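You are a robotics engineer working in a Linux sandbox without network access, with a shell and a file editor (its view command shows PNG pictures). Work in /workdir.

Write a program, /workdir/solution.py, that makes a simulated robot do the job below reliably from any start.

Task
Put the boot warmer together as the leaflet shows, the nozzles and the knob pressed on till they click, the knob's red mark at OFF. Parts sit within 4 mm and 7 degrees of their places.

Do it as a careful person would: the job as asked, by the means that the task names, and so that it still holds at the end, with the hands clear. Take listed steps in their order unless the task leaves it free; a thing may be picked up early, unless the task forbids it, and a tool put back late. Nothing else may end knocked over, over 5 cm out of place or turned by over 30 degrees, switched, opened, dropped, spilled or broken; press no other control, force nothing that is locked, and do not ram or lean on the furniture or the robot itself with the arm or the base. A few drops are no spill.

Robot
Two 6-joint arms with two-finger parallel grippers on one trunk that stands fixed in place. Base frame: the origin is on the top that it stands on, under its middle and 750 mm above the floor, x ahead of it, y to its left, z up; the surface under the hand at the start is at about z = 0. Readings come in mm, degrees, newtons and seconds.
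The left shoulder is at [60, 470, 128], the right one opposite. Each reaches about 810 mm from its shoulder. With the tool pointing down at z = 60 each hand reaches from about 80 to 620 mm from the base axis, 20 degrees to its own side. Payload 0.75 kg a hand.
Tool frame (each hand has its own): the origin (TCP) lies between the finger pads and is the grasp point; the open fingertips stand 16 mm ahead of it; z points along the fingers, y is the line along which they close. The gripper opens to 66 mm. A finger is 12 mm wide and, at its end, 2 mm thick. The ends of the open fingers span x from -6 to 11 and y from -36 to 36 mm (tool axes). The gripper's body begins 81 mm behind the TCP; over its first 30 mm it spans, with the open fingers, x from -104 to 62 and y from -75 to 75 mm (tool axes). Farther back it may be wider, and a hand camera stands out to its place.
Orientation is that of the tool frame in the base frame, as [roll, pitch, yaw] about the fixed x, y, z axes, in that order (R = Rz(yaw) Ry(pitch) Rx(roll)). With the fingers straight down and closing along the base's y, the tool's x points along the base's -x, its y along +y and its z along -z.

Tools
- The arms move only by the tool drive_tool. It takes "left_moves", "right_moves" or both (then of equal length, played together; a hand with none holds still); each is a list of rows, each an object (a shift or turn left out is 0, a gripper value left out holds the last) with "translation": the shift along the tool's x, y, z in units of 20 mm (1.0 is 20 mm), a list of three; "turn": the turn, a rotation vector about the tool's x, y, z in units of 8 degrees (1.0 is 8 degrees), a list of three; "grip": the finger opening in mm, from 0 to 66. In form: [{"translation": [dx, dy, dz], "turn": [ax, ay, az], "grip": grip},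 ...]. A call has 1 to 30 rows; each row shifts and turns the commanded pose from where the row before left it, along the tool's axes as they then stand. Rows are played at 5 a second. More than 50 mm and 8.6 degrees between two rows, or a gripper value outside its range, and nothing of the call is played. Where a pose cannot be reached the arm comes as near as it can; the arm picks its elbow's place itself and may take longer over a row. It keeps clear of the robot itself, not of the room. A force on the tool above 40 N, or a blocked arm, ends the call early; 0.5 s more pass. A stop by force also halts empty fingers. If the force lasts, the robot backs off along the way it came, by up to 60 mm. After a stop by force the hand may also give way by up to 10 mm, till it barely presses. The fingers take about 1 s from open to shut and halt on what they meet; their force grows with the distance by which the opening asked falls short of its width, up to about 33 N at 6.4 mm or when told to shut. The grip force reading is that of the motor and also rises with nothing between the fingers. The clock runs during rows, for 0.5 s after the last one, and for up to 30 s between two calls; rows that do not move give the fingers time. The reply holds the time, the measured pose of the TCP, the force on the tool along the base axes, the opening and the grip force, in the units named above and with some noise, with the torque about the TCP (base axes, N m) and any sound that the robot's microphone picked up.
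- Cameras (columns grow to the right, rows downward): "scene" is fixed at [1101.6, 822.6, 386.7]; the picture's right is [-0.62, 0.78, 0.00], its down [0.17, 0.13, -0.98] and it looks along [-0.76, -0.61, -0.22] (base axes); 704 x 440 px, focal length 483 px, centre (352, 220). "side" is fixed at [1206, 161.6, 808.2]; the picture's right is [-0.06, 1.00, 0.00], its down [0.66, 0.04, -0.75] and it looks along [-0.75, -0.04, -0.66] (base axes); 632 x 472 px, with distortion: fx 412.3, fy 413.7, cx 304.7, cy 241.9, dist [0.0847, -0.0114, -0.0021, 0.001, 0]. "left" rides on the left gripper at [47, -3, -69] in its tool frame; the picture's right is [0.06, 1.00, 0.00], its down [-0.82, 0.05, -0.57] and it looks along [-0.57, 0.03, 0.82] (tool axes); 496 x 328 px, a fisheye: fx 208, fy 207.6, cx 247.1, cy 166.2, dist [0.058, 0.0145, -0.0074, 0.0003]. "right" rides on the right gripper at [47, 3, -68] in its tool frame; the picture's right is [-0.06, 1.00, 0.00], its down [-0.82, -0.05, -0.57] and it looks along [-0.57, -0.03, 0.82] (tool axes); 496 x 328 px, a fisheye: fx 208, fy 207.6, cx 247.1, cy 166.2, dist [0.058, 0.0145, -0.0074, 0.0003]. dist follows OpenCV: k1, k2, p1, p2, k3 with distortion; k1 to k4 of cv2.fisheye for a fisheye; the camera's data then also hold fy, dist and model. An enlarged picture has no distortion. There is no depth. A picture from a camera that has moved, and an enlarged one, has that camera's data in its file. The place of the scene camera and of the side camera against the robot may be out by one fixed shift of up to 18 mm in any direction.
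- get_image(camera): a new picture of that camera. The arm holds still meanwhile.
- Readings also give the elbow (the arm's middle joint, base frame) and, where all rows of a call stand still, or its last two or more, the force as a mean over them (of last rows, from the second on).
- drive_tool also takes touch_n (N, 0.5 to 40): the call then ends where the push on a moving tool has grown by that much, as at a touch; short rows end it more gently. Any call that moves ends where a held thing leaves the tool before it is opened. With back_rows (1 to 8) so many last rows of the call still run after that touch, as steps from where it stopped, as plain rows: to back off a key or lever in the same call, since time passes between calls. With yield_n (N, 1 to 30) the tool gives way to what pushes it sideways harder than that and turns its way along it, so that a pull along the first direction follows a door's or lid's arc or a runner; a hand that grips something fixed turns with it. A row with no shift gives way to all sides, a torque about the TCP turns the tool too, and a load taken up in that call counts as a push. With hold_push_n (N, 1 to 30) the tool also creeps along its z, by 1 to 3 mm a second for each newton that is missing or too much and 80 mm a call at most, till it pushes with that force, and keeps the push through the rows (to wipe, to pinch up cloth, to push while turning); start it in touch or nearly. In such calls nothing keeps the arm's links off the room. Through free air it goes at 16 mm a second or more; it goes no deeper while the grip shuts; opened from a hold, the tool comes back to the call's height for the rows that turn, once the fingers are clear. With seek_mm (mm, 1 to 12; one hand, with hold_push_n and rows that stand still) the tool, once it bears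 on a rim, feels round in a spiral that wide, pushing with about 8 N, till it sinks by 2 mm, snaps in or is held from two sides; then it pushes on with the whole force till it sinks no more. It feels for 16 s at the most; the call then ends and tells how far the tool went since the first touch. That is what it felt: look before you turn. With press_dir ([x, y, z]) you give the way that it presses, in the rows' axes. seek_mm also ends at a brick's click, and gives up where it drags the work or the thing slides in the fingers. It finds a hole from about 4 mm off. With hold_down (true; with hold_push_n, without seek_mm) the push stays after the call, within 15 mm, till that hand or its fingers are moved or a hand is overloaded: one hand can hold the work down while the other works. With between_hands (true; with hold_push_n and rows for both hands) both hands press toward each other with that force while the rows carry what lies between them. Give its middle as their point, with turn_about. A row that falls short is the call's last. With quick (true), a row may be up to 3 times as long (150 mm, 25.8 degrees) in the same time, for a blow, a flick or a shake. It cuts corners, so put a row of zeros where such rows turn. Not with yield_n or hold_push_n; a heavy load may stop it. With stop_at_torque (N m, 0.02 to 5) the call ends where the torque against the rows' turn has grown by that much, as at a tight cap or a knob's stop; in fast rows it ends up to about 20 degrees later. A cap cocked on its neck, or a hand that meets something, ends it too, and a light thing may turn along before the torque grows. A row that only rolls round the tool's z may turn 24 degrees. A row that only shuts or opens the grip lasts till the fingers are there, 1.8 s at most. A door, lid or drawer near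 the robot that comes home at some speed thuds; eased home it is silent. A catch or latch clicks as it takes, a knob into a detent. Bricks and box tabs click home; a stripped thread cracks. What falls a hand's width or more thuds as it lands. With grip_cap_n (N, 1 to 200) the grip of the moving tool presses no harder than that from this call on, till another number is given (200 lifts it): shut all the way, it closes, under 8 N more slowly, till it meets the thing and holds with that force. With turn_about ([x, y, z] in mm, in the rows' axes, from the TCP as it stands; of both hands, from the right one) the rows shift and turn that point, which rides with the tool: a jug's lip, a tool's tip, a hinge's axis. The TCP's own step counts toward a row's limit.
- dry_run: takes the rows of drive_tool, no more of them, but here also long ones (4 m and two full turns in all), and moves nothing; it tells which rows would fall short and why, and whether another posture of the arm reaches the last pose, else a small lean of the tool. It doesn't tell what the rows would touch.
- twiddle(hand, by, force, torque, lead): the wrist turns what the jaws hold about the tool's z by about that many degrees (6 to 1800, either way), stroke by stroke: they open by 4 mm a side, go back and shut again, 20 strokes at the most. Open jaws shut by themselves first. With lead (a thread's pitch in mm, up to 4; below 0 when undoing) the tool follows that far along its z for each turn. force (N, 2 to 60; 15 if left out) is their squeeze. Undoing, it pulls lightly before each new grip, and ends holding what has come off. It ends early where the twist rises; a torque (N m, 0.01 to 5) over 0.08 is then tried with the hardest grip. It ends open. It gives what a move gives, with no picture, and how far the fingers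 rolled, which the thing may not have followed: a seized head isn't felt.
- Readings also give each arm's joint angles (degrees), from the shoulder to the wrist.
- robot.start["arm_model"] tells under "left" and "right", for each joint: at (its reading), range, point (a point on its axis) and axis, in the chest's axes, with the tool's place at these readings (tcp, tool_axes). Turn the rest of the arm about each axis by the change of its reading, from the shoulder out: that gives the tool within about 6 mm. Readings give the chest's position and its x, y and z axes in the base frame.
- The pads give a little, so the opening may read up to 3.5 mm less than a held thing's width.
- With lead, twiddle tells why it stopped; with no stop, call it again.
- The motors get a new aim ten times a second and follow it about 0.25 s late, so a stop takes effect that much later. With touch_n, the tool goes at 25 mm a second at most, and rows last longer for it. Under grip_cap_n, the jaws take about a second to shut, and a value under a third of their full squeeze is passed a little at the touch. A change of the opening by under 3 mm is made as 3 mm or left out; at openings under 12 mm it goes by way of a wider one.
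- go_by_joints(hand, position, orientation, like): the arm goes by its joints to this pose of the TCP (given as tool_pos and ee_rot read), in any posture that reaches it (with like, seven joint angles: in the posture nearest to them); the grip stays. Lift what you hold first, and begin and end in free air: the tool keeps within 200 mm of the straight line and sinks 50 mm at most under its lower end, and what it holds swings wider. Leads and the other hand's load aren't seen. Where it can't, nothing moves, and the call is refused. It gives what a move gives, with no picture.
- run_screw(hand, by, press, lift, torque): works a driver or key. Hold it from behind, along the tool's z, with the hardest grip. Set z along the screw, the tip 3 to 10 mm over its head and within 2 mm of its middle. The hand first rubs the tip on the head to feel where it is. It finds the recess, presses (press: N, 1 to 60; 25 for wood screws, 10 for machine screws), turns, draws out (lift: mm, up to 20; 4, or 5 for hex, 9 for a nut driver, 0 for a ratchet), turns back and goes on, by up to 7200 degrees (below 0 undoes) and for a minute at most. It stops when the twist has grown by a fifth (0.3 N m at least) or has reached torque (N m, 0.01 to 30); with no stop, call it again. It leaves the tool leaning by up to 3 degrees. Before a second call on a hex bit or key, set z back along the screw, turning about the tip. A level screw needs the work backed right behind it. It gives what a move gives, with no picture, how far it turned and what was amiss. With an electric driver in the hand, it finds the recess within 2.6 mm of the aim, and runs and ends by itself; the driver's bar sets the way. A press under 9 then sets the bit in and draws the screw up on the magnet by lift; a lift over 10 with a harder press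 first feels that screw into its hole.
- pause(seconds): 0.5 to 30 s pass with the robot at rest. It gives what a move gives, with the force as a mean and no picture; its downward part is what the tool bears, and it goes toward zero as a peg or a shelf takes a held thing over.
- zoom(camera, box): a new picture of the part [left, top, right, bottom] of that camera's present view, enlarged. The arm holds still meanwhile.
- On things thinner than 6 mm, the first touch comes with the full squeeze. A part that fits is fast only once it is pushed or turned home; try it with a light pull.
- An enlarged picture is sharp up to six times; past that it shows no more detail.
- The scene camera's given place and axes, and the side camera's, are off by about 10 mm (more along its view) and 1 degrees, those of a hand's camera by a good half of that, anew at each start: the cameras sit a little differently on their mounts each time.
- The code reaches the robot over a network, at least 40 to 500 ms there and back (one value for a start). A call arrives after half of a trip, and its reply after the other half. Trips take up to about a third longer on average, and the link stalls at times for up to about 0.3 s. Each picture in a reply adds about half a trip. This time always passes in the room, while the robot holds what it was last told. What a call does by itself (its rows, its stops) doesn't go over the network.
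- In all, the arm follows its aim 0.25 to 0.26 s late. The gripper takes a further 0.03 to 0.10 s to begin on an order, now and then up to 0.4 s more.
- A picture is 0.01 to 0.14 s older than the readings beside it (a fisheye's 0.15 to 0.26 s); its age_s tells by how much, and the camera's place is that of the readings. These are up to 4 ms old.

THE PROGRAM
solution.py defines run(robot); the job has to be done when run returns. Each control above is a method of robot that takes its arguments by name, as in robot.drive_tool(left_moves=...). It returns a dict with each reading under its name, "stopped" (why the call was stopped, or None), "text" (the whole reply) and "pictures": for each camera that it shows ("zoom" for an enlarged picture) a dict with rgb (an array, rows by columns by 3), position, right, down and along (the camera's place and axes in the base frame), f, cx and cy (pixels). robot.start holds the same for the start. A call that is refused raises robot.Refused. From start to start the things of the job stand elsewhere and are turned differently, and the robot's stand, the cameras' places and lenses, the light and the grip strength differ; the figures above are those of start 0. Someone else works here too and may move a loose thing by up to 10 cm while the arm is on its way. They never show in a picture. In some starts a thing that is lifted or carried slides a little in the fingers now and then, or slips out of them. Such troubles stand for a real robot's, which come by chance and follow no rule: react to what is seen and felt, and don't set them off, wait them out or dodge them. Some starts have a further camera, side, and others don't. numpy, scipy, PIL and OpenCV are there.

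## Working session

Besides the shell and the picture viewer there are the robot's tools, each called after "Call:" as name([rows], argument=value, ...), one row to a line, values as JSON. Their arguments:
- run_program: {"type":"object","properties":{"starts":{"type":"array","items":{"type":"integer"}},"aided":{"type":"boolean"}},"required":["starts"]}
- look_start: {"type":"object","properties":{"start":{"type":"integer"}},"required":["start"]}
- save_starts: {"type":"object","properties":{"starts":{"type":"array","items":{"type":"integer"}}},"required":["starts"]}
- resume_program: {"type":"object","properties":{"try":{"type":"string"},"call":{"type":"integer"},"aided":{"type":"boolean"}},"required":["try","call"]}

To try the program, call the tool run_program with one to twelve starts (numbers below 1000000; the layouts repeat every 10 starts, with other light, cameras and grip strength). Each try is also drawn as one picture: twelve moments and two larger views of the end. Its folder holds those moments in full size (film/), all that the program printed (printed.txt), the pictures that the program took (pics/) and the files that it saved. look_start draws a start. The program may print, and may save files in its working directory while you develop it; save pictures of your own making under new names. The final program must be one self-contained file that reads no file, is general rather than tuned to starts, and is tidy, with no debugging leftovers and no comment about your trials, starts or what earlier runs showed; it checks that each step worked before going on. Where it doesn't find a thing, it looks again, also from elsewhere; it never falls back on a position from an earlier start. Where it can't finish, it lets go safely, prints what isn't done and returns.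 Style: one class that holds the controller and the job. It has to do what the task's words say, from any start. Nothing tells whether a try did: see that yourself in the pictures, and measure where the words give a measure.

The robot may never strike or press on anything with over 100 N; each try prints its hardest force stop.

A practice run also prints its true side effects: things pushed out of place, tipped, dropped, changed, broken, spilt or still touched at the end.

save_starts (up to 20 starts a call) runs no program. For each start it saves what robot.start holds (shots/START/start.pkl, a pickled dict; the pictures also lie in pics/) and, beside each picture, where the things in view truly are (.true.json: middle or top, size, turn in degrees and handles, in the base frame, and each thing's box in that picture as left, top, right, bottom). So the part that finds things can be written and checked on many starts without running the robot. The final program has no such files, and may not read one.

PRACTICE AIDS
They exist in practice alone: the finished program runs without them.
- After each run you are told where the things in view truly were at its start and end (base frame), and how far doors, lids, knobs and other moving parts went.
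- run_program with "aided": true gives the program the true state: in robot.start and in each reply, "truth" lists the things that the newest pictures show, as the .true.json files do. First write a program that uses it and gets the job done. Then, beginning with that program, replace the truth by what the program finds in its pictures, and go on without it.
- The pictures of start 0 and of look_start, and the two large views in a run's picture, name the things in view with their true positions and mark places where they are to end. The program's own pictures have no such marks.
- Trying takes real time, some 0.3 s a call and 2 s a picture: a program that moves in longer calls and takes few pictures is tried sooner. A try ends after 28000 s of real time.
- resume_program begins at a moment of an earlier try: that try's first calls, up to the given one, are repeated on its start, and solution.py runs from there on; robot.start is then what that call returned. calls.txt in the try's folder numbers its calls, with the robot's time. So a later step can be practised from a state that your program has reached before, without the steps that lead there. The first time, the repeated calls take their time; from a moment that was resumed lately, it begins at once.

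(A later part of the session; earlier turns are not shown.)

```bash
cd /workdir && cat src/c_arm.py src/d_vision.py
```

```text
# ---------------------------------------------------------------- the arm

ELBOW = np.array([59.5, 0.0, 300.0])
FOREARM, HAND, OPEN = 300.0, 199.8, 66.0
JOINT_LOW = np.array([-120, -98, 27, -166, 11, -166]) * DEG
JOINT_HIGH = np.array([120, 67, 165, 166, 120, 166]) * DEG
JOINT_SIGNS = {"left": np.array([-1, 1, 1, -1, 1, -1]), "right": np.ones(6)}
LEVERS = np.array([520, 520, 400, 170, 200, 130])
STIFFNESS = np.array([130.0, 190.0, 330.0, 60.0, 130.0, 30.0]) * 1000
ROCKING = np.array([1.2, 2.2, -1.6, 1.5, 1.5, 1.5]) * DEG
LENS = np.array([47.0, 0.0, -68.0])
SIGHT = 18 * DEG
FINGER = np.array([[(x, y, z) for x in xs for y in ys] for z, xs, ys in
                   ((16, (-1.9, 8.3), (0, 0.9)), (-48, (-25.7, 21.4), (6.6, 29)), (-70, (-25.7, 21.4), (6.6, 29)))])
HAND_BLOCKS = [corners((-32, 32), (-75, 75), (-95, -70)), corners((-30, 24), (-22, 22), (-200, -95)),
               corners((40, 62), (-9, 9), (-92, -66)),
               np.array([(x, y, z) for x, z in ((-103, -100), (-118, -126), (-57, -126), (-70, -153))
                         for y in (-22, 22)], float),
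               np.array([(x, y, z) for x, z in ((-30, -90), (-30, -115), (-80, -112), (-64, -140))
                         for y in (-22, 22)], float)]
UPPER_ARM_SKIN = np.vstack([corners((10,), (-20, 20), range(130, 250, 9)),
                            [(x, y, 238 + 0.62 * x) for x in range(20, 81, 12) for y in (-42, 42)]])
ELBOW_SKIN = corners((20,), (-50, 50), range(-12, 80, 15))
FOREARM_SPINE, FOREARM_RADII = corners((0,), (0,), range(90, 301, 30)), np.array([25, 25, 25, 30, 36, 36, 36, 36])
UPPER_ARM_SOLID = hull(corners((-35, 60), (-35, 35), (0, 335)))
FOREARM_SOLID = hull(corners((-35, 35), (-35, 35), (-30, 330)))
HAND_SOLIDS = [hull(block) for block in HAND_BLOCKS]


def links(shoulder, q):
    """The poses of upper arm, forearm and tool at joint angles q (..., 6)."""
    swivel = about(2, q[..., 0])
    upper, fore = swivel @ about(1, q[..., 1]), swivel @ about(1, q[..., 1] + q[..., 2])
    elbow = shoulder + upper @ ELBOW
    tool = fore @ about(2, q[..., 3]) @ about(1, q[..., 4]) @ about(2, q[..., 5])
    return pose(upper, shoulder), pose(fore, elbow), pose(tool, elbow + FOREARM * fore[..., 2] + HAND * tool[..., 2])


def tool_pose(shoulder, q):
    return links(shoulder, q)[2]


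def posture(shoulder, tool):
    """The joint angles (elbow up, wrist bent down) for tool poses; out of reach, the arm is stretched."""
    wrist = tool[..., :3, 3] - HAND * tool[..., :3, 2] - shoulder
    upper, slant = np.linalg.norm(ELBOW), np.arctan2(ELBOW[0], ELBOW[2])
    bend = np.arccos(np.clip(((wrist ** 2).sum(-1) - upper ** 2 - FOREARM ** 2) / (2 * upper * FOREARM), -1, 1))
    swivel = np.arctan2(wrist[..., 1], wrist[..., 0])
    lift = (np.arctan2(np.hypot(wrist[..., 0], wrist[..., 1]), wrist[..., 2]) - slant
            - np.arctan2(FOREARM * np.sin(bend), upper + FOREARM * np.cos(bend)))
    rest = np.swapaxes(about(2, swivel) @ about(1, lift + bend + slant), -1, -2) @ tool[..., :3, :3]
    return np.stack([swivel, lift, bend + slant, np.arctan2(rest[..., 1, 2], rest[..., 0, 2]),
                     np.arccos(np.clip(rest[..., 2, 2], -1, 1)), np.arctan2(rest[..., 2, 1], -rest[..., 2, 0])], -1)


def leeway(q):
    """How far, in degrees, the tightest joint is from the end of its working range."""
    return np.minimum(q - JOINT_LOW, JOINT_HIGH - q).min(-1) / DEG


def jacobian(shoulder, q):
    here = tool_pose(shoulder, q)
    return np.array([gap(here, there) for there in tool_pose(shoulder, q + 1e-5 * np.eye(6))]).T / 1e-5


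def block_skin(block, step):
    """Points on the faces of a six-sided block, given by its eight corners."""
    block = np.reshape(block, (2, 2, 2, 3))
    spans = [np.linalg.norm(np.diff(block, axis=k), axis=-1).max() for k in range(3)]
    grid = corners(*[np.linspace(0, 1, int(span / step) + 2) for span in spans])
    grid = grid[((grid == 0) | (grid == 1)).any(1)]
    u, v, w = (np.c_[1 - g, g] for g in grid.T)
    return np.einsum("ni,nj,nk,ijkc->nc", u, v, w, block)


def finger_skin():
    neck = FINGER[0] + 0.4 * (FINGER[1] - FINGER[0])
    return np.vstack([block_skin([FINGER[0], neck], 11), block_skin([neck, FINGER[1]], 19),
                      block_skin(FINGER[1:], 24)])


FINGER_SKIN = np.unique(finger_skin(), axis=0)
BODY_SKIN = np.vstack([block_skin(block, 24) for block in HAND_BLOCKS])


def both_fingers(points, opening):
    one = points + (0, opening / 2, 0)
    return one, one * (1, -1, 1)


def hand_skin(opening):
    return np.vstack(both_fingers(FINGER_SKIN, opening) + (BODY_SKIN,))


def fingers_model(opening):
    fingers = both_fingers(FINGER, opening)
    return shape(lines=[line for f in fingers for line in [(f[0, 0], f[0, 2]), *zip(f[0], f[1])]],
                 solids=[hull(f.reshape(-1, 3)) for f in fingers])


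def arm_solids(shoulder, q, opening):
    upper, fore, tool = links(shoulder, q)
    return [placed(UPPER_ARM_SOLID, upper), placed(FOREARM_SOLID, fore)] + \
        [placed(solid, tool) for solid in HAND_SOLIDS + fingers_model(opening).solids]


def arm_room(shoulder, q, skin, solids, limit=60.0, table=True):
    """The least distance of the arm, with these points in its tool frame, from the solids and the table.

    Near the shoulder and the elbow the arm strays less, so there a distance counts for more."""
    upper, fore, tool = links(shoulder, q)
    points = carry(tool, skin)
    inner = np.concatenate([carry(upper, UPPER_ARM_SKIN), carry(fore, ELBOW_SKIN)], -2)
    room = np.min([clearance(solids, points, limit).min(-1), 2 * clearance(solids, inner, limit / 2).min(-1),
                   (clearance(solids, carry(fore, FOREARM_SPINE), limit + 36) - FOREARM_RADII).min(-1)], axis=0)
    return np.minimum(room, points[..., 2].min(-1)) if table else room


def pointing(heading, tilt, roll=0.0):
    """Tool axes with the fingers tilted from straight down toward the heading, the camera underneath."""
    return about(2, heading) @ about(1, np.pi - tilt) @ about(2, roll)


def friction(shoulder, q):
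    """For each joint, the middle and half the width of the band in which its aim leaves it at rest."""
    _, fore, tool = links(shoulder, q)
    out = unit((fore[:3, 3] + FOREARM * fore[:3, 2] - shoulder) * (1, 1, 0))
    weight = tool[:3, 3] - 120 * tool[:3, 2]
    from_shoulder, from_elbow = (weight - shoulder) @ out / 450, (weight - fore[:3, 3]) @ out / 320
    return (np.array([0, -1.1 * from_shoulder, -0.42 * from_elbow, 0, 0, 0]) * DEG,
            np.array([0.12, 0.15 + 0.8 * from_shoulder, 0.1 + 0.25 * from_elbow, 0.15, 0.28, 0.25]) * DEG)


def travel(a, b):
    """Roughly how far, in mm, the hand's parts move between two postures."""
    return np.linalg.norm((a - b) * LEVERS, axis=-1)


def between(a, b, step, eased=False):
    share = np.linspace(0, 1, int(travel(a, b) / step) + 2)[1:, None]
    return a + (b - a) * ((1 - np.cos(np.pi * share)) / 2 if eased else share)


def detours(start, goal, count, rng):
    """Random postures about the way between two, most of them higher."""
    mixed = start + rng.uniform(-0.1, 1.1, (count, 1)) * (goal - start)
    return mixed + rng.normal(size=(count, 6)) * (10, 10, 14, 20, 15, 20) * DEG - (0, 14 * DEG, 0, 0, 0, 0)


def low_stops(shoulder, start, goal, count, rng):
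    """Random postures about the way between two, with the tool not much higher than at the ends."""
    share = rng.uniform(0, 1, (count, 1))
    first, last = tool_pose(shoulder, np.array([start, goal]))[:, :3, 3]
    tools = tool_pose(shoulder, start + (share + rng.normal(0, 0.2, (count, 1))).clip(0, 1) * (goal - start))
    tools[:, :2, 3] = (first + share * (last - first))[:, :2] + rng.normal(0, 65, (count, 2))
    tools[:, 2, 3] = first[2] + rng.uniform(0, 1, count) * (last[2] - first[2]) + rng.exponential(50, count)
    return posture(shoulder, tools)


def find_route(shoulder, start, goal, skin, solids, margin, risk=None):
    """Postures that lead from start to goal with the margin all round, less only near a tight end.

    A risk, as a function of tool poses, makes the stretches where it is high count as longer."""
    ends = np.array([start, goal])
    end_room = arm_room(shoulder, ends, skin, solids) - 1.5

    def clear(q):
        allowed = (end_room + 0.18 * (travel(q[:, None], ends) - 30).clip(0)).min(1)
        return arm_room(shoulder, q, skin, solids) >= np.minimum(margin, allowed)

    rng = np.random.default_rng(0)
    lifts = shift(np.outer((40, 90, 150, 230), UP))[:, None] @ tool_pose(shoulder, ends)
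    nodes = np.vstack([ends, posture(shoulder, lifts).reshape(-1, 6)])
    for extra in (170,) if risk else (0, 40, 120):
        more = low_stops(shoulder, start, goal, extra, rng) if risk else detours(start, goal, extra, rng)
        others = np.vstack([nodes[2:], more])
        others = others[leeway(others) > 0]
        nodes = np.vstack([ends, others[clear(others)]])
        cost, checked = travel(nodes[:, None], nodes) + 40, set()
        if risk:
            cost *= 1 + np.mean([risk(tool_pose(shoulder, nodes[:, None] * share + nodes * (1 - share)))
                                 for share in np.arange(0.1, 1, 0.2)], axis=0)
        for _ in range(600):
            before = dijkstra(cost, indices=0, return_predecessors=True)[1]
            if before[1] < 0:
                break
            way = [1]
            while way[0]:
                way.insert(0, before[way[0]])
            for a, b in zip(way, way[1:]):
                if (a, b) not in checked and not clear(between(nodes[a], nodes[b], 16)).all():
                    cost[a, b] = cost[b, a] = 0
                    break
                checked.add((a, b))
            else:
                return nodes[way]
    return None


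# ---------------------------------------------------------------- pictures

def camera_pose(picture):
    u, _, w = np.linalg.svd(np.array([picture["right"], picture["down"], picture["along"]]).T)
    return pose(u @ w, picture["position"])


def lens_pixel(picture, rays):
    """Where rays, in the camera's axes, fall in a camera's plain picture, with its distortion."""
    k = picture.get("dist", np.zeros(4))
    off = np.linalg.norm(rays[..., :2], axis=-1, keepdims=True)
    if picture.get("model") == "fisheye":
        r = np.arctan2(off, rays[..., 2:])
    else:
        r = np.minimum(off / np.maximum(rays[..., 2:], 1e-6), 1.5)
    return (picture["cx"], picture["cy"]) + \
        picture["f"] * unit(rays[..., :2]) * r * (1 + k[0] * r ** 2 + k[1] * r ** 4)


def make_view(picture, correction, blockers):
    """An enlarged picture with its camera's true pose, and the solids of the robot that may hide things."""
    light = np.sqrt(picture["rgb"].astype(np.float32) + 40) / 6
    grey = cv2.GaussianBlur(light.mean(2), (0, 0), 0.7)
    colour = 1.3 * cv2.GaussianBlur(light[..., ::2] - light[..., 1:2], (0, 0), 1.0)
    read = camera_pose(picture)
    return Record(rgb=picture["rgb"], layers=np.dstack([grey, colour]), size=np.array(grey.shape[::-1]), maps={},
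                  f=picture["f"], centre=np.array([picture["cx"], picture["cy"]]) - 0.5,
                  read=read, pose=correction @ read, blockers=blockers)


def project(view, points):
    local = (points - view.pose[:3, 3]) @ view.pose[:3, :3]
    return view.centre + view.f * local[..., :2] / np.maximum(local[..., 2:], 1e-3)


def inside(view, pixels, border=2):
    return ((pixels > border) & (pixels < view.size - 1 - border)).all(-1)


def seen(view, points, solids=()):
    return inside(view, project(view, points)) & ~hidden(view.blockers + list(solids), points, view.pose[:3, 3])


def packed(image):
    """A map of values from -1 to 1, kept in hundredths and with a border of zeros."""
    return np.pad((100 * image).astype(np.int8), 1)


def sample(image, pixels, layer=0):
    """A packed map's values at the pixels, and zero outside it."""
    height, width = image.shape[-2:]
    x, y = ((pixels[..., k] + 1.5).clip(0, size - 1).astype(np.int32) for k, size in enumerate((width, height)))
    return image.take((layer * height + y) * width + x) * np.float32(0.01)


def edge_map(view, blur):
    """For twelve directions across an edge, how much each pixel's neighbourhood looks like such an edge."""
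    if blur not in view.maps:
        smooth = min(2.0, 0.3 * blur)
        layers = cv2.GaussianBlur(view.layers, (0, 0), smooth) if blur > 2 else view.layers
        gx, gy = (cv2.Sobel(layers, cv2.CV_32F, *order) * max(1, smooth + 0.3) / 8 for order in ((1, 0), (0, 1)))
        xx, xy, yy = (gx * gx).sum(2), (gx * gy).sum(2), (gy * gy).sum(2)
        spread = np.ones((2 * max(1, int(blur / 2)) - 1,) * 2, np.uint8)
        maps = []
        for angle in np.arange(12) * np.pi / 12:
            c, s = float(np.cos(angle)), float(np.sin(angle))
            across = np.maximum(c * c * xx + 2 * c * s * xy + s * s * yy, 0)
            edge = np.maximum(np.sqrt(across) - 1.5 * np.sqrt(np.maximum(xx + yy - across, 0)), 0) ** 2
            edge = cv2.GaussianBlur(cv2.dilate(edge / (edge + 0.03 ** 2), spread), (0, 0), blur / 2)
            maps.append(packed(edge - 0.5 * cv2.blur(edge, (int(blur * 8) | 1,) * 2)))
        view.maps[blur] = np.stack(maps)
    return view.maps[blur]


def tint_map(view, tint):
    """How well each pixel's colour fits a tint, from 0 to 1, after the camera's colour cast is taken out."""
    if tint not in view.maps:
        rgb = np.log(cv2.GaussianBlur(view.rgb.astype(np.float32), (0, 0), 1.5) + 12)
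        some = rgb[::4, ::4].reshape(-1, 3)
        bright = some[some.mean(1) > np.percentile(some.mean(1), 60)]
        rgb -= np.median(bright[bright[:, 0] - bright[:, 2] <= np.median(bright[:, 0] - bright[:, 2])], axis=0)
        red, blue, level = rgb[..., 0] - rgb[..., 1], rgb[..., 2] - rgb[..., 1], rgb.mean(2)
        fit = {"orange": np.minimum((red - 0.25) / 0.2, (-blue - 0.15) / 0.2),
               "green": np.minimum((0.02 - red) / 0.15, (-level - 0.2) / 0.3),
               "dark": np.minimum((-level - 0.55) / 0.4, (0.45 - np.hypot(red, blue)) / 0.2),
               "pale": np.minimum((level + 0.9) / 0.5, (0.36 - np.hypot(red - 0.04, blue)) / 0.14)}[tint]
        view.maps[tint] = packed(fit.clip(0, 1))
    return view.maps[tint]


def direction_bin(normals):
    return np.round(np.arctan2(normals[..., 1], normals[..., 0]) * 12 / np.pi).astype(np.int32) % 12


def visible_edges(view, things, others, spacing):
    """Points on the things' edges that the view should show, their pixels and the directions across them."""
    eye, found = view.pose[:3, 3], []
    for t in things:
        local = carry(inverse(t.pose), [eye])[0]
        points, tangents = outline(t.model, local, spacing * np.linalg.norm(local) / view.f)
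        found.append(np.hstack([carry(t.pose, points), tangents @ t.pose[:3, :3].T]))
    found = np.vstack(found)
    found = found[inside(view, project(view, found[:, :3]))]
    found = found[~hidden(solids_of(things) + list(others), found[:, :3], eye, -0.4)]
    found = found[~hidden(view.blockers, found[:, :3], eye, 1.0)]
    points, pixels = found[:, :3], project(view, found[:, :3])
    along = unit(project(view, points + 0.1 * found[:, 3:]) - pixels)
    return points, pixels, along[:, ::-1] * (-1, 1)


def edge_offsets(view, pixels, normals, reach):
    """The offsets and strengths of the picture's edges on a line across each predicted edge point."""
    steps = np.arange(-reach - 1, reach + 1.01, 0.5)
    line = pixels[:, None] + steps[:, None] * normals[:, None]
    cuts = [(line + side * (normals[:, None, ::-1] * (1, -1))).astype(np.float32) for side in (-1.5, 0, 1.5)]
    values = sum(cv2.remap(view.layers, cut, None, cv2.INTER_LINEAR, borderMode=cv2.BORDER_REPLICATE) for cut in cuts)
    slope = np.linalg.norm(values[:, 2:] - values[:, :-2], axis=2) / 3
    before, slope, after = slope[:, :-2], slope[:, 1:-1], slope[:, 2:]
    peak = (slope >= before) & (slope > after)
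    finer = 0.25 * (before - after) / np.minimum(before - 2 * slope + after, -1e-9)
    return steps[2:-2] + peak * finer, peak * slope ** 2 / (slope ** 2 + 0.03 ** 2)


def moved(things, motion):
    return [thing(t.model, motion @ t.pose) for t in things]


def motion_in(frame, step):
    """The rigid motion(s) that shift and turn by a step given in a frame's own axes."""
    return frame @ twist(step, np.zeros(3)) @ inverse(frame)


def pixel_rates(view, points, pixels, frame, spread):
    """How the points' pixels move, per spread, with each of the six motions of a frame."""
    nudged = project(view, carry(motion_in(frame, np.diag(spread) * 1e-4), points))
    return np.moveaxis(nudged - pixels, 0, -1) / 1e-4


def rough_fit(views, things, frame, spread, others=(), blurs=(10, 5, 2.5)):
    """Searches, within the spread, for the motion that lays the things' edges on those in the views."""
    rng, tests = np.random.default_rng(0), []
    for view in views:
        points, pixels, normals = visible_edges(view, things, others, 12)
        if len(points):
            tests.append((view, points, direction_bin(normals), pixel_rates(view, points, pixels, frame, spread)))
    if not tests:
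        return np.eye(4)
    rates = np.vstack([test[3] for test in tests])
    effect, axes = np.linalg.eigh(np.einsum("nij,nik->jk", rates, rates) / len(rates))
    steps = rng.normal(size=(2500, 6)) * rng.uniform(0.3, 1.3, (2500, 1))
    for blur in blurs:
        for shrink in (1.0, 1.5, 2.0):
            motions = motion_in(frame, steps * spread)
            score = sum(sample(edge_map(view, blur), project(view, carry(motions, points)), bins).sum(1)
                        for view, points, bins, _ in tests) / len(rates) - 0.002 * (steps ** 2).sum(1)
            best = steps[np.argsort(-score)[:20]]
            scatter = np.minimum(0.5, 0.6 * blur / shrink / np.sqrt(effect.clip(1e-9)))
            steps = np.repeat(best, 30, 0) + rng.normal(size=(600, 6)) * scatter @ axes.T
            steps[::30] = best
    return motion_in(frame, best[0] * spread)


def fine_fit(views, things, frame, spread, others=(), start=np.eye(4), widths=(3, 1.5, 0.8)):
    """Refines such a motion. Tells too which share of the edges was found, and how sure the motion is."""
    local = inverse(frame) @ start @ frame
    step = np.r_[local[:3, 3], turn_of(local[:3, :3])] / spread
    fit = Record(motion=start, score=0.0, count=0, sureness=np.eye(6))
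    for width in widths:
        found = []
        for view in views:
            points, pixels, normals = visible_edges(view, moved(things, fit.motion), others, 6)
            if len(points):
                rates = pixel_rates(view, points, pixels, fit.motion @ frame, spread)
                found.append((np.einsum("ni,nij->nj", normals, rates),
                              *edge_offsets(view, pixels, normals, int(3 * width + 2))))
        if not found:
            break
        rates, offsets, strengths = (np.vstack(part) for part in zip(*found))
        change = np.zeros(6)
        for _ in range(8):
            match = strengths * np.exp(-0.5 * ((offsets - (rates @ change)[:, None]) / width) ** 2)
            total = match.sum(1)
            weighted = rates.T * (total / (total + 0.15) / (2 * width) ** 2)
            sureness = weighted @ rates + np.eye(6)
            change = np.linalg.solve(sureness, weighted @ ((match * offsets).sum(1) / (total + 1e-9)) - step)
        step += change
        fit = Record(motion=fit.motion @ motion_in(frame, change * spread), score=total.clip(0, 1).mean(),
                     count=len(total), sureness=sureness)
    return fit


def full_fit(views, things, frame, spread, others=(), blurs=(10, 5, 2.5)):
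    return fine_fit(views, things, frame, spread, others, rough_fit(views, things, frame, spread, others, blurs))


def spread_of(shifts, turns):
    return np.r_[np.ones(3) * shifts, np.ones(3) * turns * DEG]


def level_spread(reach):
    return spread_of((reach, reach, 0.01), (0.01, 0.01, reach / 3))


def sweep(views, model, height, middle, blur, keep=4):
    """The likeliest level poses of a large thing within 450 mm of the middle."""
    reach = np.arange(-450, 451, 12)
    places = corners(reach + middle[0], reach + middle[1], (height,))
    found = []
    for yaw in np.arange(0, 360, 6) * DEG:
        rotation, score = about(2, yaw), np.zeros(len(places))
        for view in views:
            eye = (view.pose[:3, 3] - (middle[0], middle[1], height)) @ rotation
            points, tangents = outline(model, eye, 22)
            shown = ~hidden(model.solids, points, eye, -0.4)
            points, tangents = points[shown] @ rotation.T, tangents[shown] @ rotation.T
            centred = points + (middle[0], middle[1], height)
            along = project(view, centred + 0.1 * tangents) - project(view, centred)
            tint = sample(tint_map(view, model.tint), project(view, places[:, None] + model.spots @ rotation.T))
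            likely = np.flatnonzero(tint.mean(1) > 0.2)
            edges = sample(edge_map(view, blur), project(view, places[likely, None] + points),
                           direction_bin(along[:, ::-1] * (-1, 1)))
            score[likely] += edges.mean(1) + 0.15 * tint[likely].mean(1)
        found.append((score.max(), pose(rotation, places[score.argmax()])))
    peaks = [f for i, f in enumerate(found) if f[0] > 0 and f[0] >= max(found[i - 1][0], found[(i + 1) % 60][0])]
    return [at for _, at in sorted(peaks, key=lambda f: -f[0])[:keep]]
```

```bash
cd /workdir && cat src/e_find.py src/f_plan.py
```

```text
# ---------------------------------------------------------------- finding the parts

def middle_of(part):
    return part.pose[:3, 3] + part.pose[:3, 2] * part.model.length / 2


def lowest(model, rise):
    """How far a part reaches below its middle when its axis rises by this sine."""
    radius, height = model.outer.T
    rise = np.asarray(rise)[..., None]
    return (radius * np.sqrt(1 - rise ** 2) - (height - model.length / 2) * rise).max(-1)


def looks_of(model):
    """Forty edge points, with tangents, about the part's middle, for each ten degrees between axis and eye."""
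    middle, looks = model.length / 2 * UP, []
    for angle in np.arange(5, 180, 10) * DEG:
        eye = middle + 450 * about(1, angle) @ UP
        points, tangents = outline(model, eye, 3)
        shown = np.c_[points - middle, tangents][~hidden(model.solids, points, eye, -0.4)]
        looks.append(shown[np.linspace(0, len(shown) - 1, 40).astype(int)])
    return np.array(looks, np.float32)


def likeness(views, model, middles, axes, blur, screens):
    """How much the views look as if a part had these middles and axes: by colour, and by edges if blur is given."""
    looks, total, count = looks_of(model), np.zeros(len(middles)), np.full(len(middles), 0.7)
    spots = corners((0.6 * model.radius,), (0,), np.array((-0.3, 0, 0.3)) * model.length)
    for view in views:
        shown = np.flatnonzero(seen(view, middles + 8 * UP, screens))
        axis, toward = axes[shown], unit(view.pose[:3, 3] - middles[shown])
        across = unit(np.cross(axis, toward))
        frames = pose(np.stack([np.cross(across, axis), across, axis], -1), middles[shown])
        count[shown] += 1
        total[shown] += 0.3 * sample(tint_map(view, model.tint), project(view, carry(frames, spots))).mean(1)
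        if blur:
            look = looks[(np.arccos((axis * toward).sum(1).clip(-1, 0.999)) / DEG / 10.01).astype(int)]
            pixels = project(view, carry(frames, look[..., :3]))
            along = project(view, carry(frames, look[..., :3] + look[..., 3:])) - pixels
            total[shown] += sample(edge_map(view, blur), pixels, direction_bin(along[..., ::-1] * (-1, 1))).mean(1)
    return total / count


def distinct(places, scores, apart, keep):
    """The indices of the best scores, leaving out those near a better one."""
    order, chosen = np.argsort(-scores), []
    while len(order) and len(chosen) < keep:
        chosen.append(order[0])
        order = order[np.linalg.norm(places[order] - places[order[0]], axis=1) > apart]
    return np.array(chosen, int)


def pairs(middles, axes):
    """The states, each a middle and an axis, that combine every one of these middles with every axis."""
    return np.c_[np.repeat(middles, len(axes), 0), np.tile(axes, (len(middles), 1))]


def at_rest(model, floor, states):
    """The nearest states in which a part stands or lies on the floor."""
    rise = np.where(states[:, 5] > 0.7, 1.0, np.sin(model.lean * DEG))
    return np.c_[states[:, :2], floor(states[:, :2]) + lowest(model, rise),
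                 np.sqrt(1 - rise ** 2)[:, None] * unit(states[:, 3:5]), rise]


def askew(states):
    return np.c_[states[:, :3], unit(states[:, 3:])]


def directions(count):
    """Directions spread evenly all round."""
    rise, heading = np.linspace(-1, 1, count), np.arange(count) * 137.5 * DEG
    return np.c_[np.sqrt(1 - rise ** 2)[:, None] * np.c_[np.cos(heading), np.sin(heading)], rise]


def coloured(views, tint, points, screens):
    """How well the points have this tint in the views that show them."""
    shown = np.array([seen(view, points + 8 * UP, screens) for view in views])
    fits = np.array([sample(tint_map(view, tint), project(view, points)) for view in views])
    return (shown * fits).sum(0) / (shown.sum(0) + 0.7)


def likely_poses(views, model, states, allowed, screens, keep=6):
    """The likeliest poses of a part near one of the states. The function takes a state to the nearest allowed one."""
    def rate(blur):
        return np.concatenate([likeness(views, model, some[:, :3], some[:, 3:], blur, screens)
                               for some in np.array_split(states, len(states) // 20000 + 1)])

    rng, states = np.random.default_rng(0), allowed(states)
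    tint = rate(None)
    states = states[tint >= 0.45 * tint.max()]
    for blur, kept, step in ((10, 120, 1.0), (5, 40, 0.5), (5, 20, 0.3), (2.5, keep, 0)):
        states = states[distinct(states * (1, 1, 1, 40, 40, 40), rate(blur), 16, kept)]
        if step:
            states = np.repeat(states, 30, 0)
            jitter = rng.normal(size=states.shape) * step * spread_of(4, 7)
            states = allowed(states + jitter * (np.arange(len(states)) % 30 > 0)[:, None])
    return [pose(swing(UP, axis), middle - axis * model.length / 2) for middle, axis in states.reshape(-1, 2, 3)]


def refit(views, part, spread, others, rough=()):
    """Moves a part's pose to where the views show it. The spread is given in the part's axes, about its middle."""
    frame = part.pose @ shift(part.model.length / 2 * UP)
    start = rough_fit(views, [part], frame, spread, others, rough) if rough else np.eye(4)
    fit = fine_fit(views, [part], frame, spread, others, start)
    fit.pose = fit.motion @ part.pose
    return fit


def resting_spread(part, reach):
    """How a part at rest may differ from its record: a standing one hardly leans or changes its height."""
    if part.pose[2, 2] > np.cos(4 * DEG):
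        return spread_of((reach, reach, 2), (1, 1, 0.01))
    return spread_of(reach, (1.5 * reach, 1.5 * reach, 0.01))


def clashes(part, solids):
    """Whether a part would lie well inside one of the solids."""
    middle = part.model.length / 2 * UP
    return clearance(solids, carry(part.pose, middle + (part.model.skin - middle) * (0.6, 0.6, 0.45)), 5.0).min() < 0


def floats(part, solids):
    """Whether a part would touch neither the table nor one of the solids."""
    points = carry(part.pose, part.model.skin)
    return min(clearance(solids, points, 10.0).min(), points[:, 2].min()) > 8


def end_for_end(part):
    middle = shift(part.model.length / 2 * UP)
    return thing(part.model, part.pose @ middle @ pose(about(0, np.pi)) @ inverse(middle))


def mark_angle(views, knob, others):
    """The angle of the knob's red mark about its axis, and a number that is above 0 if the views show the mark,
    below 0 if they show the face bare, and 0 if they show too little."""
    angles, redness, cover = np.arange(180) * 2 * DEG, np.zeros(180), np.full(180, 1e-9)
    points = carry(knob.pose, rings([(r, KNOB.length) for r in (6, 7.5, 9, 10.5, 12)], 180))
    for view in views:
        shown, ray = seen(view, points + knob.pose[:3, 2], others), view.pose[:3, 3] - points[0]
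        if shown.mean() > 0.6 and unit(ray) @ knob.pose[:3, 2] > 0.15:
            pixels, weight = project(view, points).astype(np.float32), shown * view.f / np.linalg.norm(ray)
            red = cv2.remap(view.layers, pixels[None], None, cv2.INTER_LINEAR)[0, :, 1]
            redness += (weight * (red - np.median(red[shown]))).reshape(-1, 180).mean(0)
            cover += weight.reshape(-1, 180).mean(0)
    excess = redness.max() / cover.max() - 0.06
    if excess <= 0:
        return 0.0, excess * (cover.min() > max(0.5 * cover.max(), 1e-6))
    peak = (redness - 0.5 * redness.max()).clip(0) * (abs(wrap(angles - angles[redness.argmax()])) < 30 * DEG)
    return np.angle(peak @ np.exp(1j * angles)), excess


def marked(views, knob, others):
    """The knob's pose with its z out of the face that has the mark, and its x toward the mark."""
    faces = [(face, *mark_angle(views, face, others)) for face in (knob, end_for_end(knob))]
    face, angle, _ = max(faces, key=lambda face: face[2])
    return face.pose @ pose(about(2, angle))


# ---------------------------------------------------------------- choosing how to hold a part

AZIMUTHS = pose(about(2, np.arange(36) * 10 * DEG))
STANDOFF, LIFT = 55.0, 40.0


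def spread_for(model):
    """The opening with which the hand comes up to a part."""
    return min(OPEN, model.width + 20)


def seat_pose(seat):
    return seat.host.pose @ seat.local


def hold_of(height, back, tilt, roll):
    """The tool's pose in a part's frame, with the fingers aimed at a height on its axis."""
    axes = pointing(0.0, tilt * DEG, roll * DEG)
    return pose(axes, height * UP - back * axes[:, 2])


def aim_of(hold):
    """The point on a part's axis at which a hold's fingers are aimed."""
    return (hold[2, 3] - hold[2, 2] * (hold[:2, 3] @ hold[:2, 2]) / max(hold[:2, 2] @ hold[:2, 2], 1e-9)) * UP


def clears_body(holds, points):
    """Whether, with each hold, these points of a part stay well away from the gripper's body."""
    return clearance(HAND_SOLIDS, carry(inverse(holds), points), 13.0).min(-1) > 12


def firm_holds(model):
    """The holds from one azimuth with which a part can be put on, each with how much it is liked.

    With the fingers near level, the hand's camera looks up into the room and sees the seat poorly."""
    choices = [(hold_of(height, back, tilt, roll),
                -abs(tilt - model.tilt) / 25 - max(0, tilt - 75) / 10 - 0.5 * rank - 0.4 * deep - roll / 70)
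               for rank, height in enumerate(model.grips) for deep, back in enumerate(model.backs)
               for tilt in (range(5, 70, 10) if model is KNOB else range(25, 100, 10)) for roll in (0, 180)]
    return [(hold, liking) for hold, liking in choices if clears_body(hold, model.skin)]


def pressing_holds(model):
    """The poses in which the tips of the shut fingers bear on the middle of a part's top."""
    holds = []
    for tilt in range(5, 60, 10):
        for roll, corner in ((0, FINGER[0, 2]), (180, FINGER[0, 0])):
            axes = pointing(0.0, tilt * DEG, roll * DEG)
            holds.append((pose(axes, model.length * UP - axes @ corner), -tilt / 20 - roll / 180))
    return holds


def loose_holds(part, room, rng, count=80000):
    """Random holds that will do for moving a part elsewhere, and how much each is liked.

    Closing fingers turn a lying part into line with them, which it needs room for. A part on its head is taken
    from aside, so that it can be laid down."""
    model, upright = part.model, standing(part)
    heading, roll = rng.uniform(-np.pi, np.pi, (2, count))
    tilt, back = rng.uniform(0, 80 * DEG, count), rng.uniform(model.backs[0], 15, count)
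    axes = part.pose[:3, :3].T @ pointing(heading, tilt, np.round(roll / np.pi) * np.pi if upright else roll)
    height, skew = rng.choice(model.pinches, count), np.arcsin(abs(axes[:, 2, 1])) / DEG
    liking = -(skew / 25) ** 2 * (1 + 6 * np.exp(-max(room, 0) / 10)) - ((back - model.backs[0]) / 8) ** 2 - \
        abs(height - model.length / 2) / 60 - 20 * (axes[:, 2, 2] - 0.7).clip(0) * (part.pose[2, 2] < -0.5)
    holds = pose(axes, np.outer(height, UP) - back[:, None] * axes[..., 2])
    fit = (skew < 42) & (clears_body(holds, model.skin[::7]) if upright else abs(axes[:, 2, 2]) < 0.97)
    return holds[fit], liking[fit]


def stages_of(tools):
    """The poses that the hand passes through at a grasp: in it, on the way out, and lifted."""
    return np.stack([tools, tools @ shift(-STANDOFF / 2 * UP), tools @ shift(-STANDOFF * UP),
                     shift(LIFT * UP) @ tools], -3)


def reach_ease(shoulder, tools, opening):
    """How easily the joints take the hand into and out of each tool pose: near 0 at best, -inf where they can't."""
    q = posture(shoulder, stages_of(tools))
    free = leeway(q).min(-1)
    low = carry(tools, np.vstack(both_fingers(FINGER[0], opening) + tuple(HAND_BLOCKS)))[..., 2].min(-1)
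    fit = (free > 2) & (np.ptp(q, axis=-2).max(-1) < 50 * DEG) & (low > 0.5)
    return np.where(fit, -3 * np.exp(-free.clip(0) / 8) - abs(q[..., 0, 3::2]).sum(-1) / 5, -np.inf)


def hurdle(solids, weight, price=np.inf, owner=None):
    """Solids to keep clear of, how much nearness to them counts, and what it costs to clear them away."""
    return Record(solids=solids, weight=weight, price=price, owner=owner)


def hurdle_of(t):
    """A loose thing as a hurdle. At a touch it would fall over or roll away."""
    return hurdle(solids_of([t]), 7, t.price, t)


def hindrances(shoulder, tools, opening, hurdles):
    """For each hurdle, what it costs the grasps at these tool poses; inf where it is in the way."""
    q, skin = posture(shoulder, stages_of(tools)), hand_skin(opening)
    rooms = [(h, arm_room(shoulder, q, skin, h.solids, 30.0, False).min(-1)) for h in hurdles]
    return [np.where(room > 1.5, h.weight * (np.exp(-room / 7) - np.exp(-30 / 7)), np.inf) for h, room in rooms]


def ease(shoulder, tools, opening, scene):
    """The ease of grasps with regard to a scene's floor, which may be all but touched, and its hurdles."""
    out = reach_ease(shoulder, tools, opening)
    fit = np.isfinite(out)
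    if fit.any():
        points = carry(tools[fit], hand_skin(opening))
        floor = np.minimum(clearance(scene.floor, points, 15.0), points[..., 2]).min(-1)
        costs = hindrances(shoulder, tools[fit], opening, scene.hurdles)
        out[fit] -= np.where(floor > 0.5, 1.5 * np.exp(-floor / 2.5), np.inf) + \
            sum(np.minimum(cost, h.price) for cost, h in zip(costs, scene.hurdles))
    return out


def best_hold(shoulder, opening, least, choices, stations, keyed):
    """The best of some holds, from any azimuth, that serves at all stations: poses of the part, each with its scene.

    Returns its merit, if over the least, and the hold at each station. A keyed part allows only one azimuth."""
    def merge(tables):
        return tables[0] + sum(t if keyed else t.max(-1, keepdims=True) for t in tables[1:])

    holds, liking = map(np.array, zip(*choices))
    holds, best = AZIMUTHS @ holds[:, None], (-np.inf, [])
    hopes = merge([reach_ease(shoulder, at @ holds, opening) for at, _ in stations]).max(1) + liking
    for k in np.argsort(-hopes)[:150]:
        if hopes[k] <= max(best[0], least) + 0.6:
            break
        tables = []
        for at, scene in stations:
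            if not tables or np.isfinite(tables[-1]).any():
                tables.append(ease(shoulder, at @ holds[k], opening, scene))
        total = merge(tables) + liking[k]
        if total.max() > max(best[0], least):
            best = total.max(), [holds[k, (total if keyed else table).argmax()] for table in tables]
    return best


def best_loose_hold(shoulder, opening, least, choices, stations):
    """The same for a great many holds, each from its own azimuth, at a single station."""
    (holds, liking), ((at, scene),), best = choices, stations, (-np.inf, [])
    hopes = liking + np.concatenate([reach_ease(shoulder, at @ some, opening) for some in np.array_split(holds, 8)])
    for some in np.array_split(np.argsort(-hopes)[:3600], 60):
        if hopes[some[0]] <= max(best[0], least) + 0.4:
            break
        merits = ease(shoulder, at @ holds[some], opening, scene) + liking[some]
        if merits.max() > max(best[0], least):
            best = merits.max(), [holds[some[merits.argmax()]]]
    return best


def blockers_of(way):
    """The loose things that a way of taking a part counts on being cleared away."""
    return [h.owner for (at, scene), hold in zip(way.stations, way.holds) for h, cost in
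            zip(scene.hurdles, hindrances(way.arm.shoulder, at @ hold, way.opening, scene.hurdles)) if cost > h.price]


def nuisance(t, ways):
    """How much a thing, where it is, hinders these ways of taking other parts."""
    return sum(hindrances(way.arm.shoulder, at @ hold, way.opening, [hurdle_of(t)])[0]
               for way in ways for (at, _), hold in zip(way.stations, way.holds))


def resting_turns(model, grasp):
    """The attitudes in which a held part may be set down: upright, or lying with the hand on top."""
    fingers = inverse(grasp)[:3, 2]
    lying = about(1, (90 - model.lean) * DEG) @ about(2, -np.arctan2(fingers[1], fingers[0]))
    yaws = AZIMUTHS[::2, :3, :3]
    return np.vstack([yaws, yaws @ lying])


def slides(start, goal):
    """Level paths from one pose to another, which differ in whether x, y or the turn comes first."""
    change = gap(start, goal)
    shares = np.linspace(0, 1, 13)[:, None] ** corners(*[(1, 0.5, 2)] * 3)[:, None, [0, 1, 2, 2, 2, 2]]
    return (twist((shares * change).reshape(-1, 6), start[:3, 3]) @ start).reshape(-1, 13, 4, 4)
```

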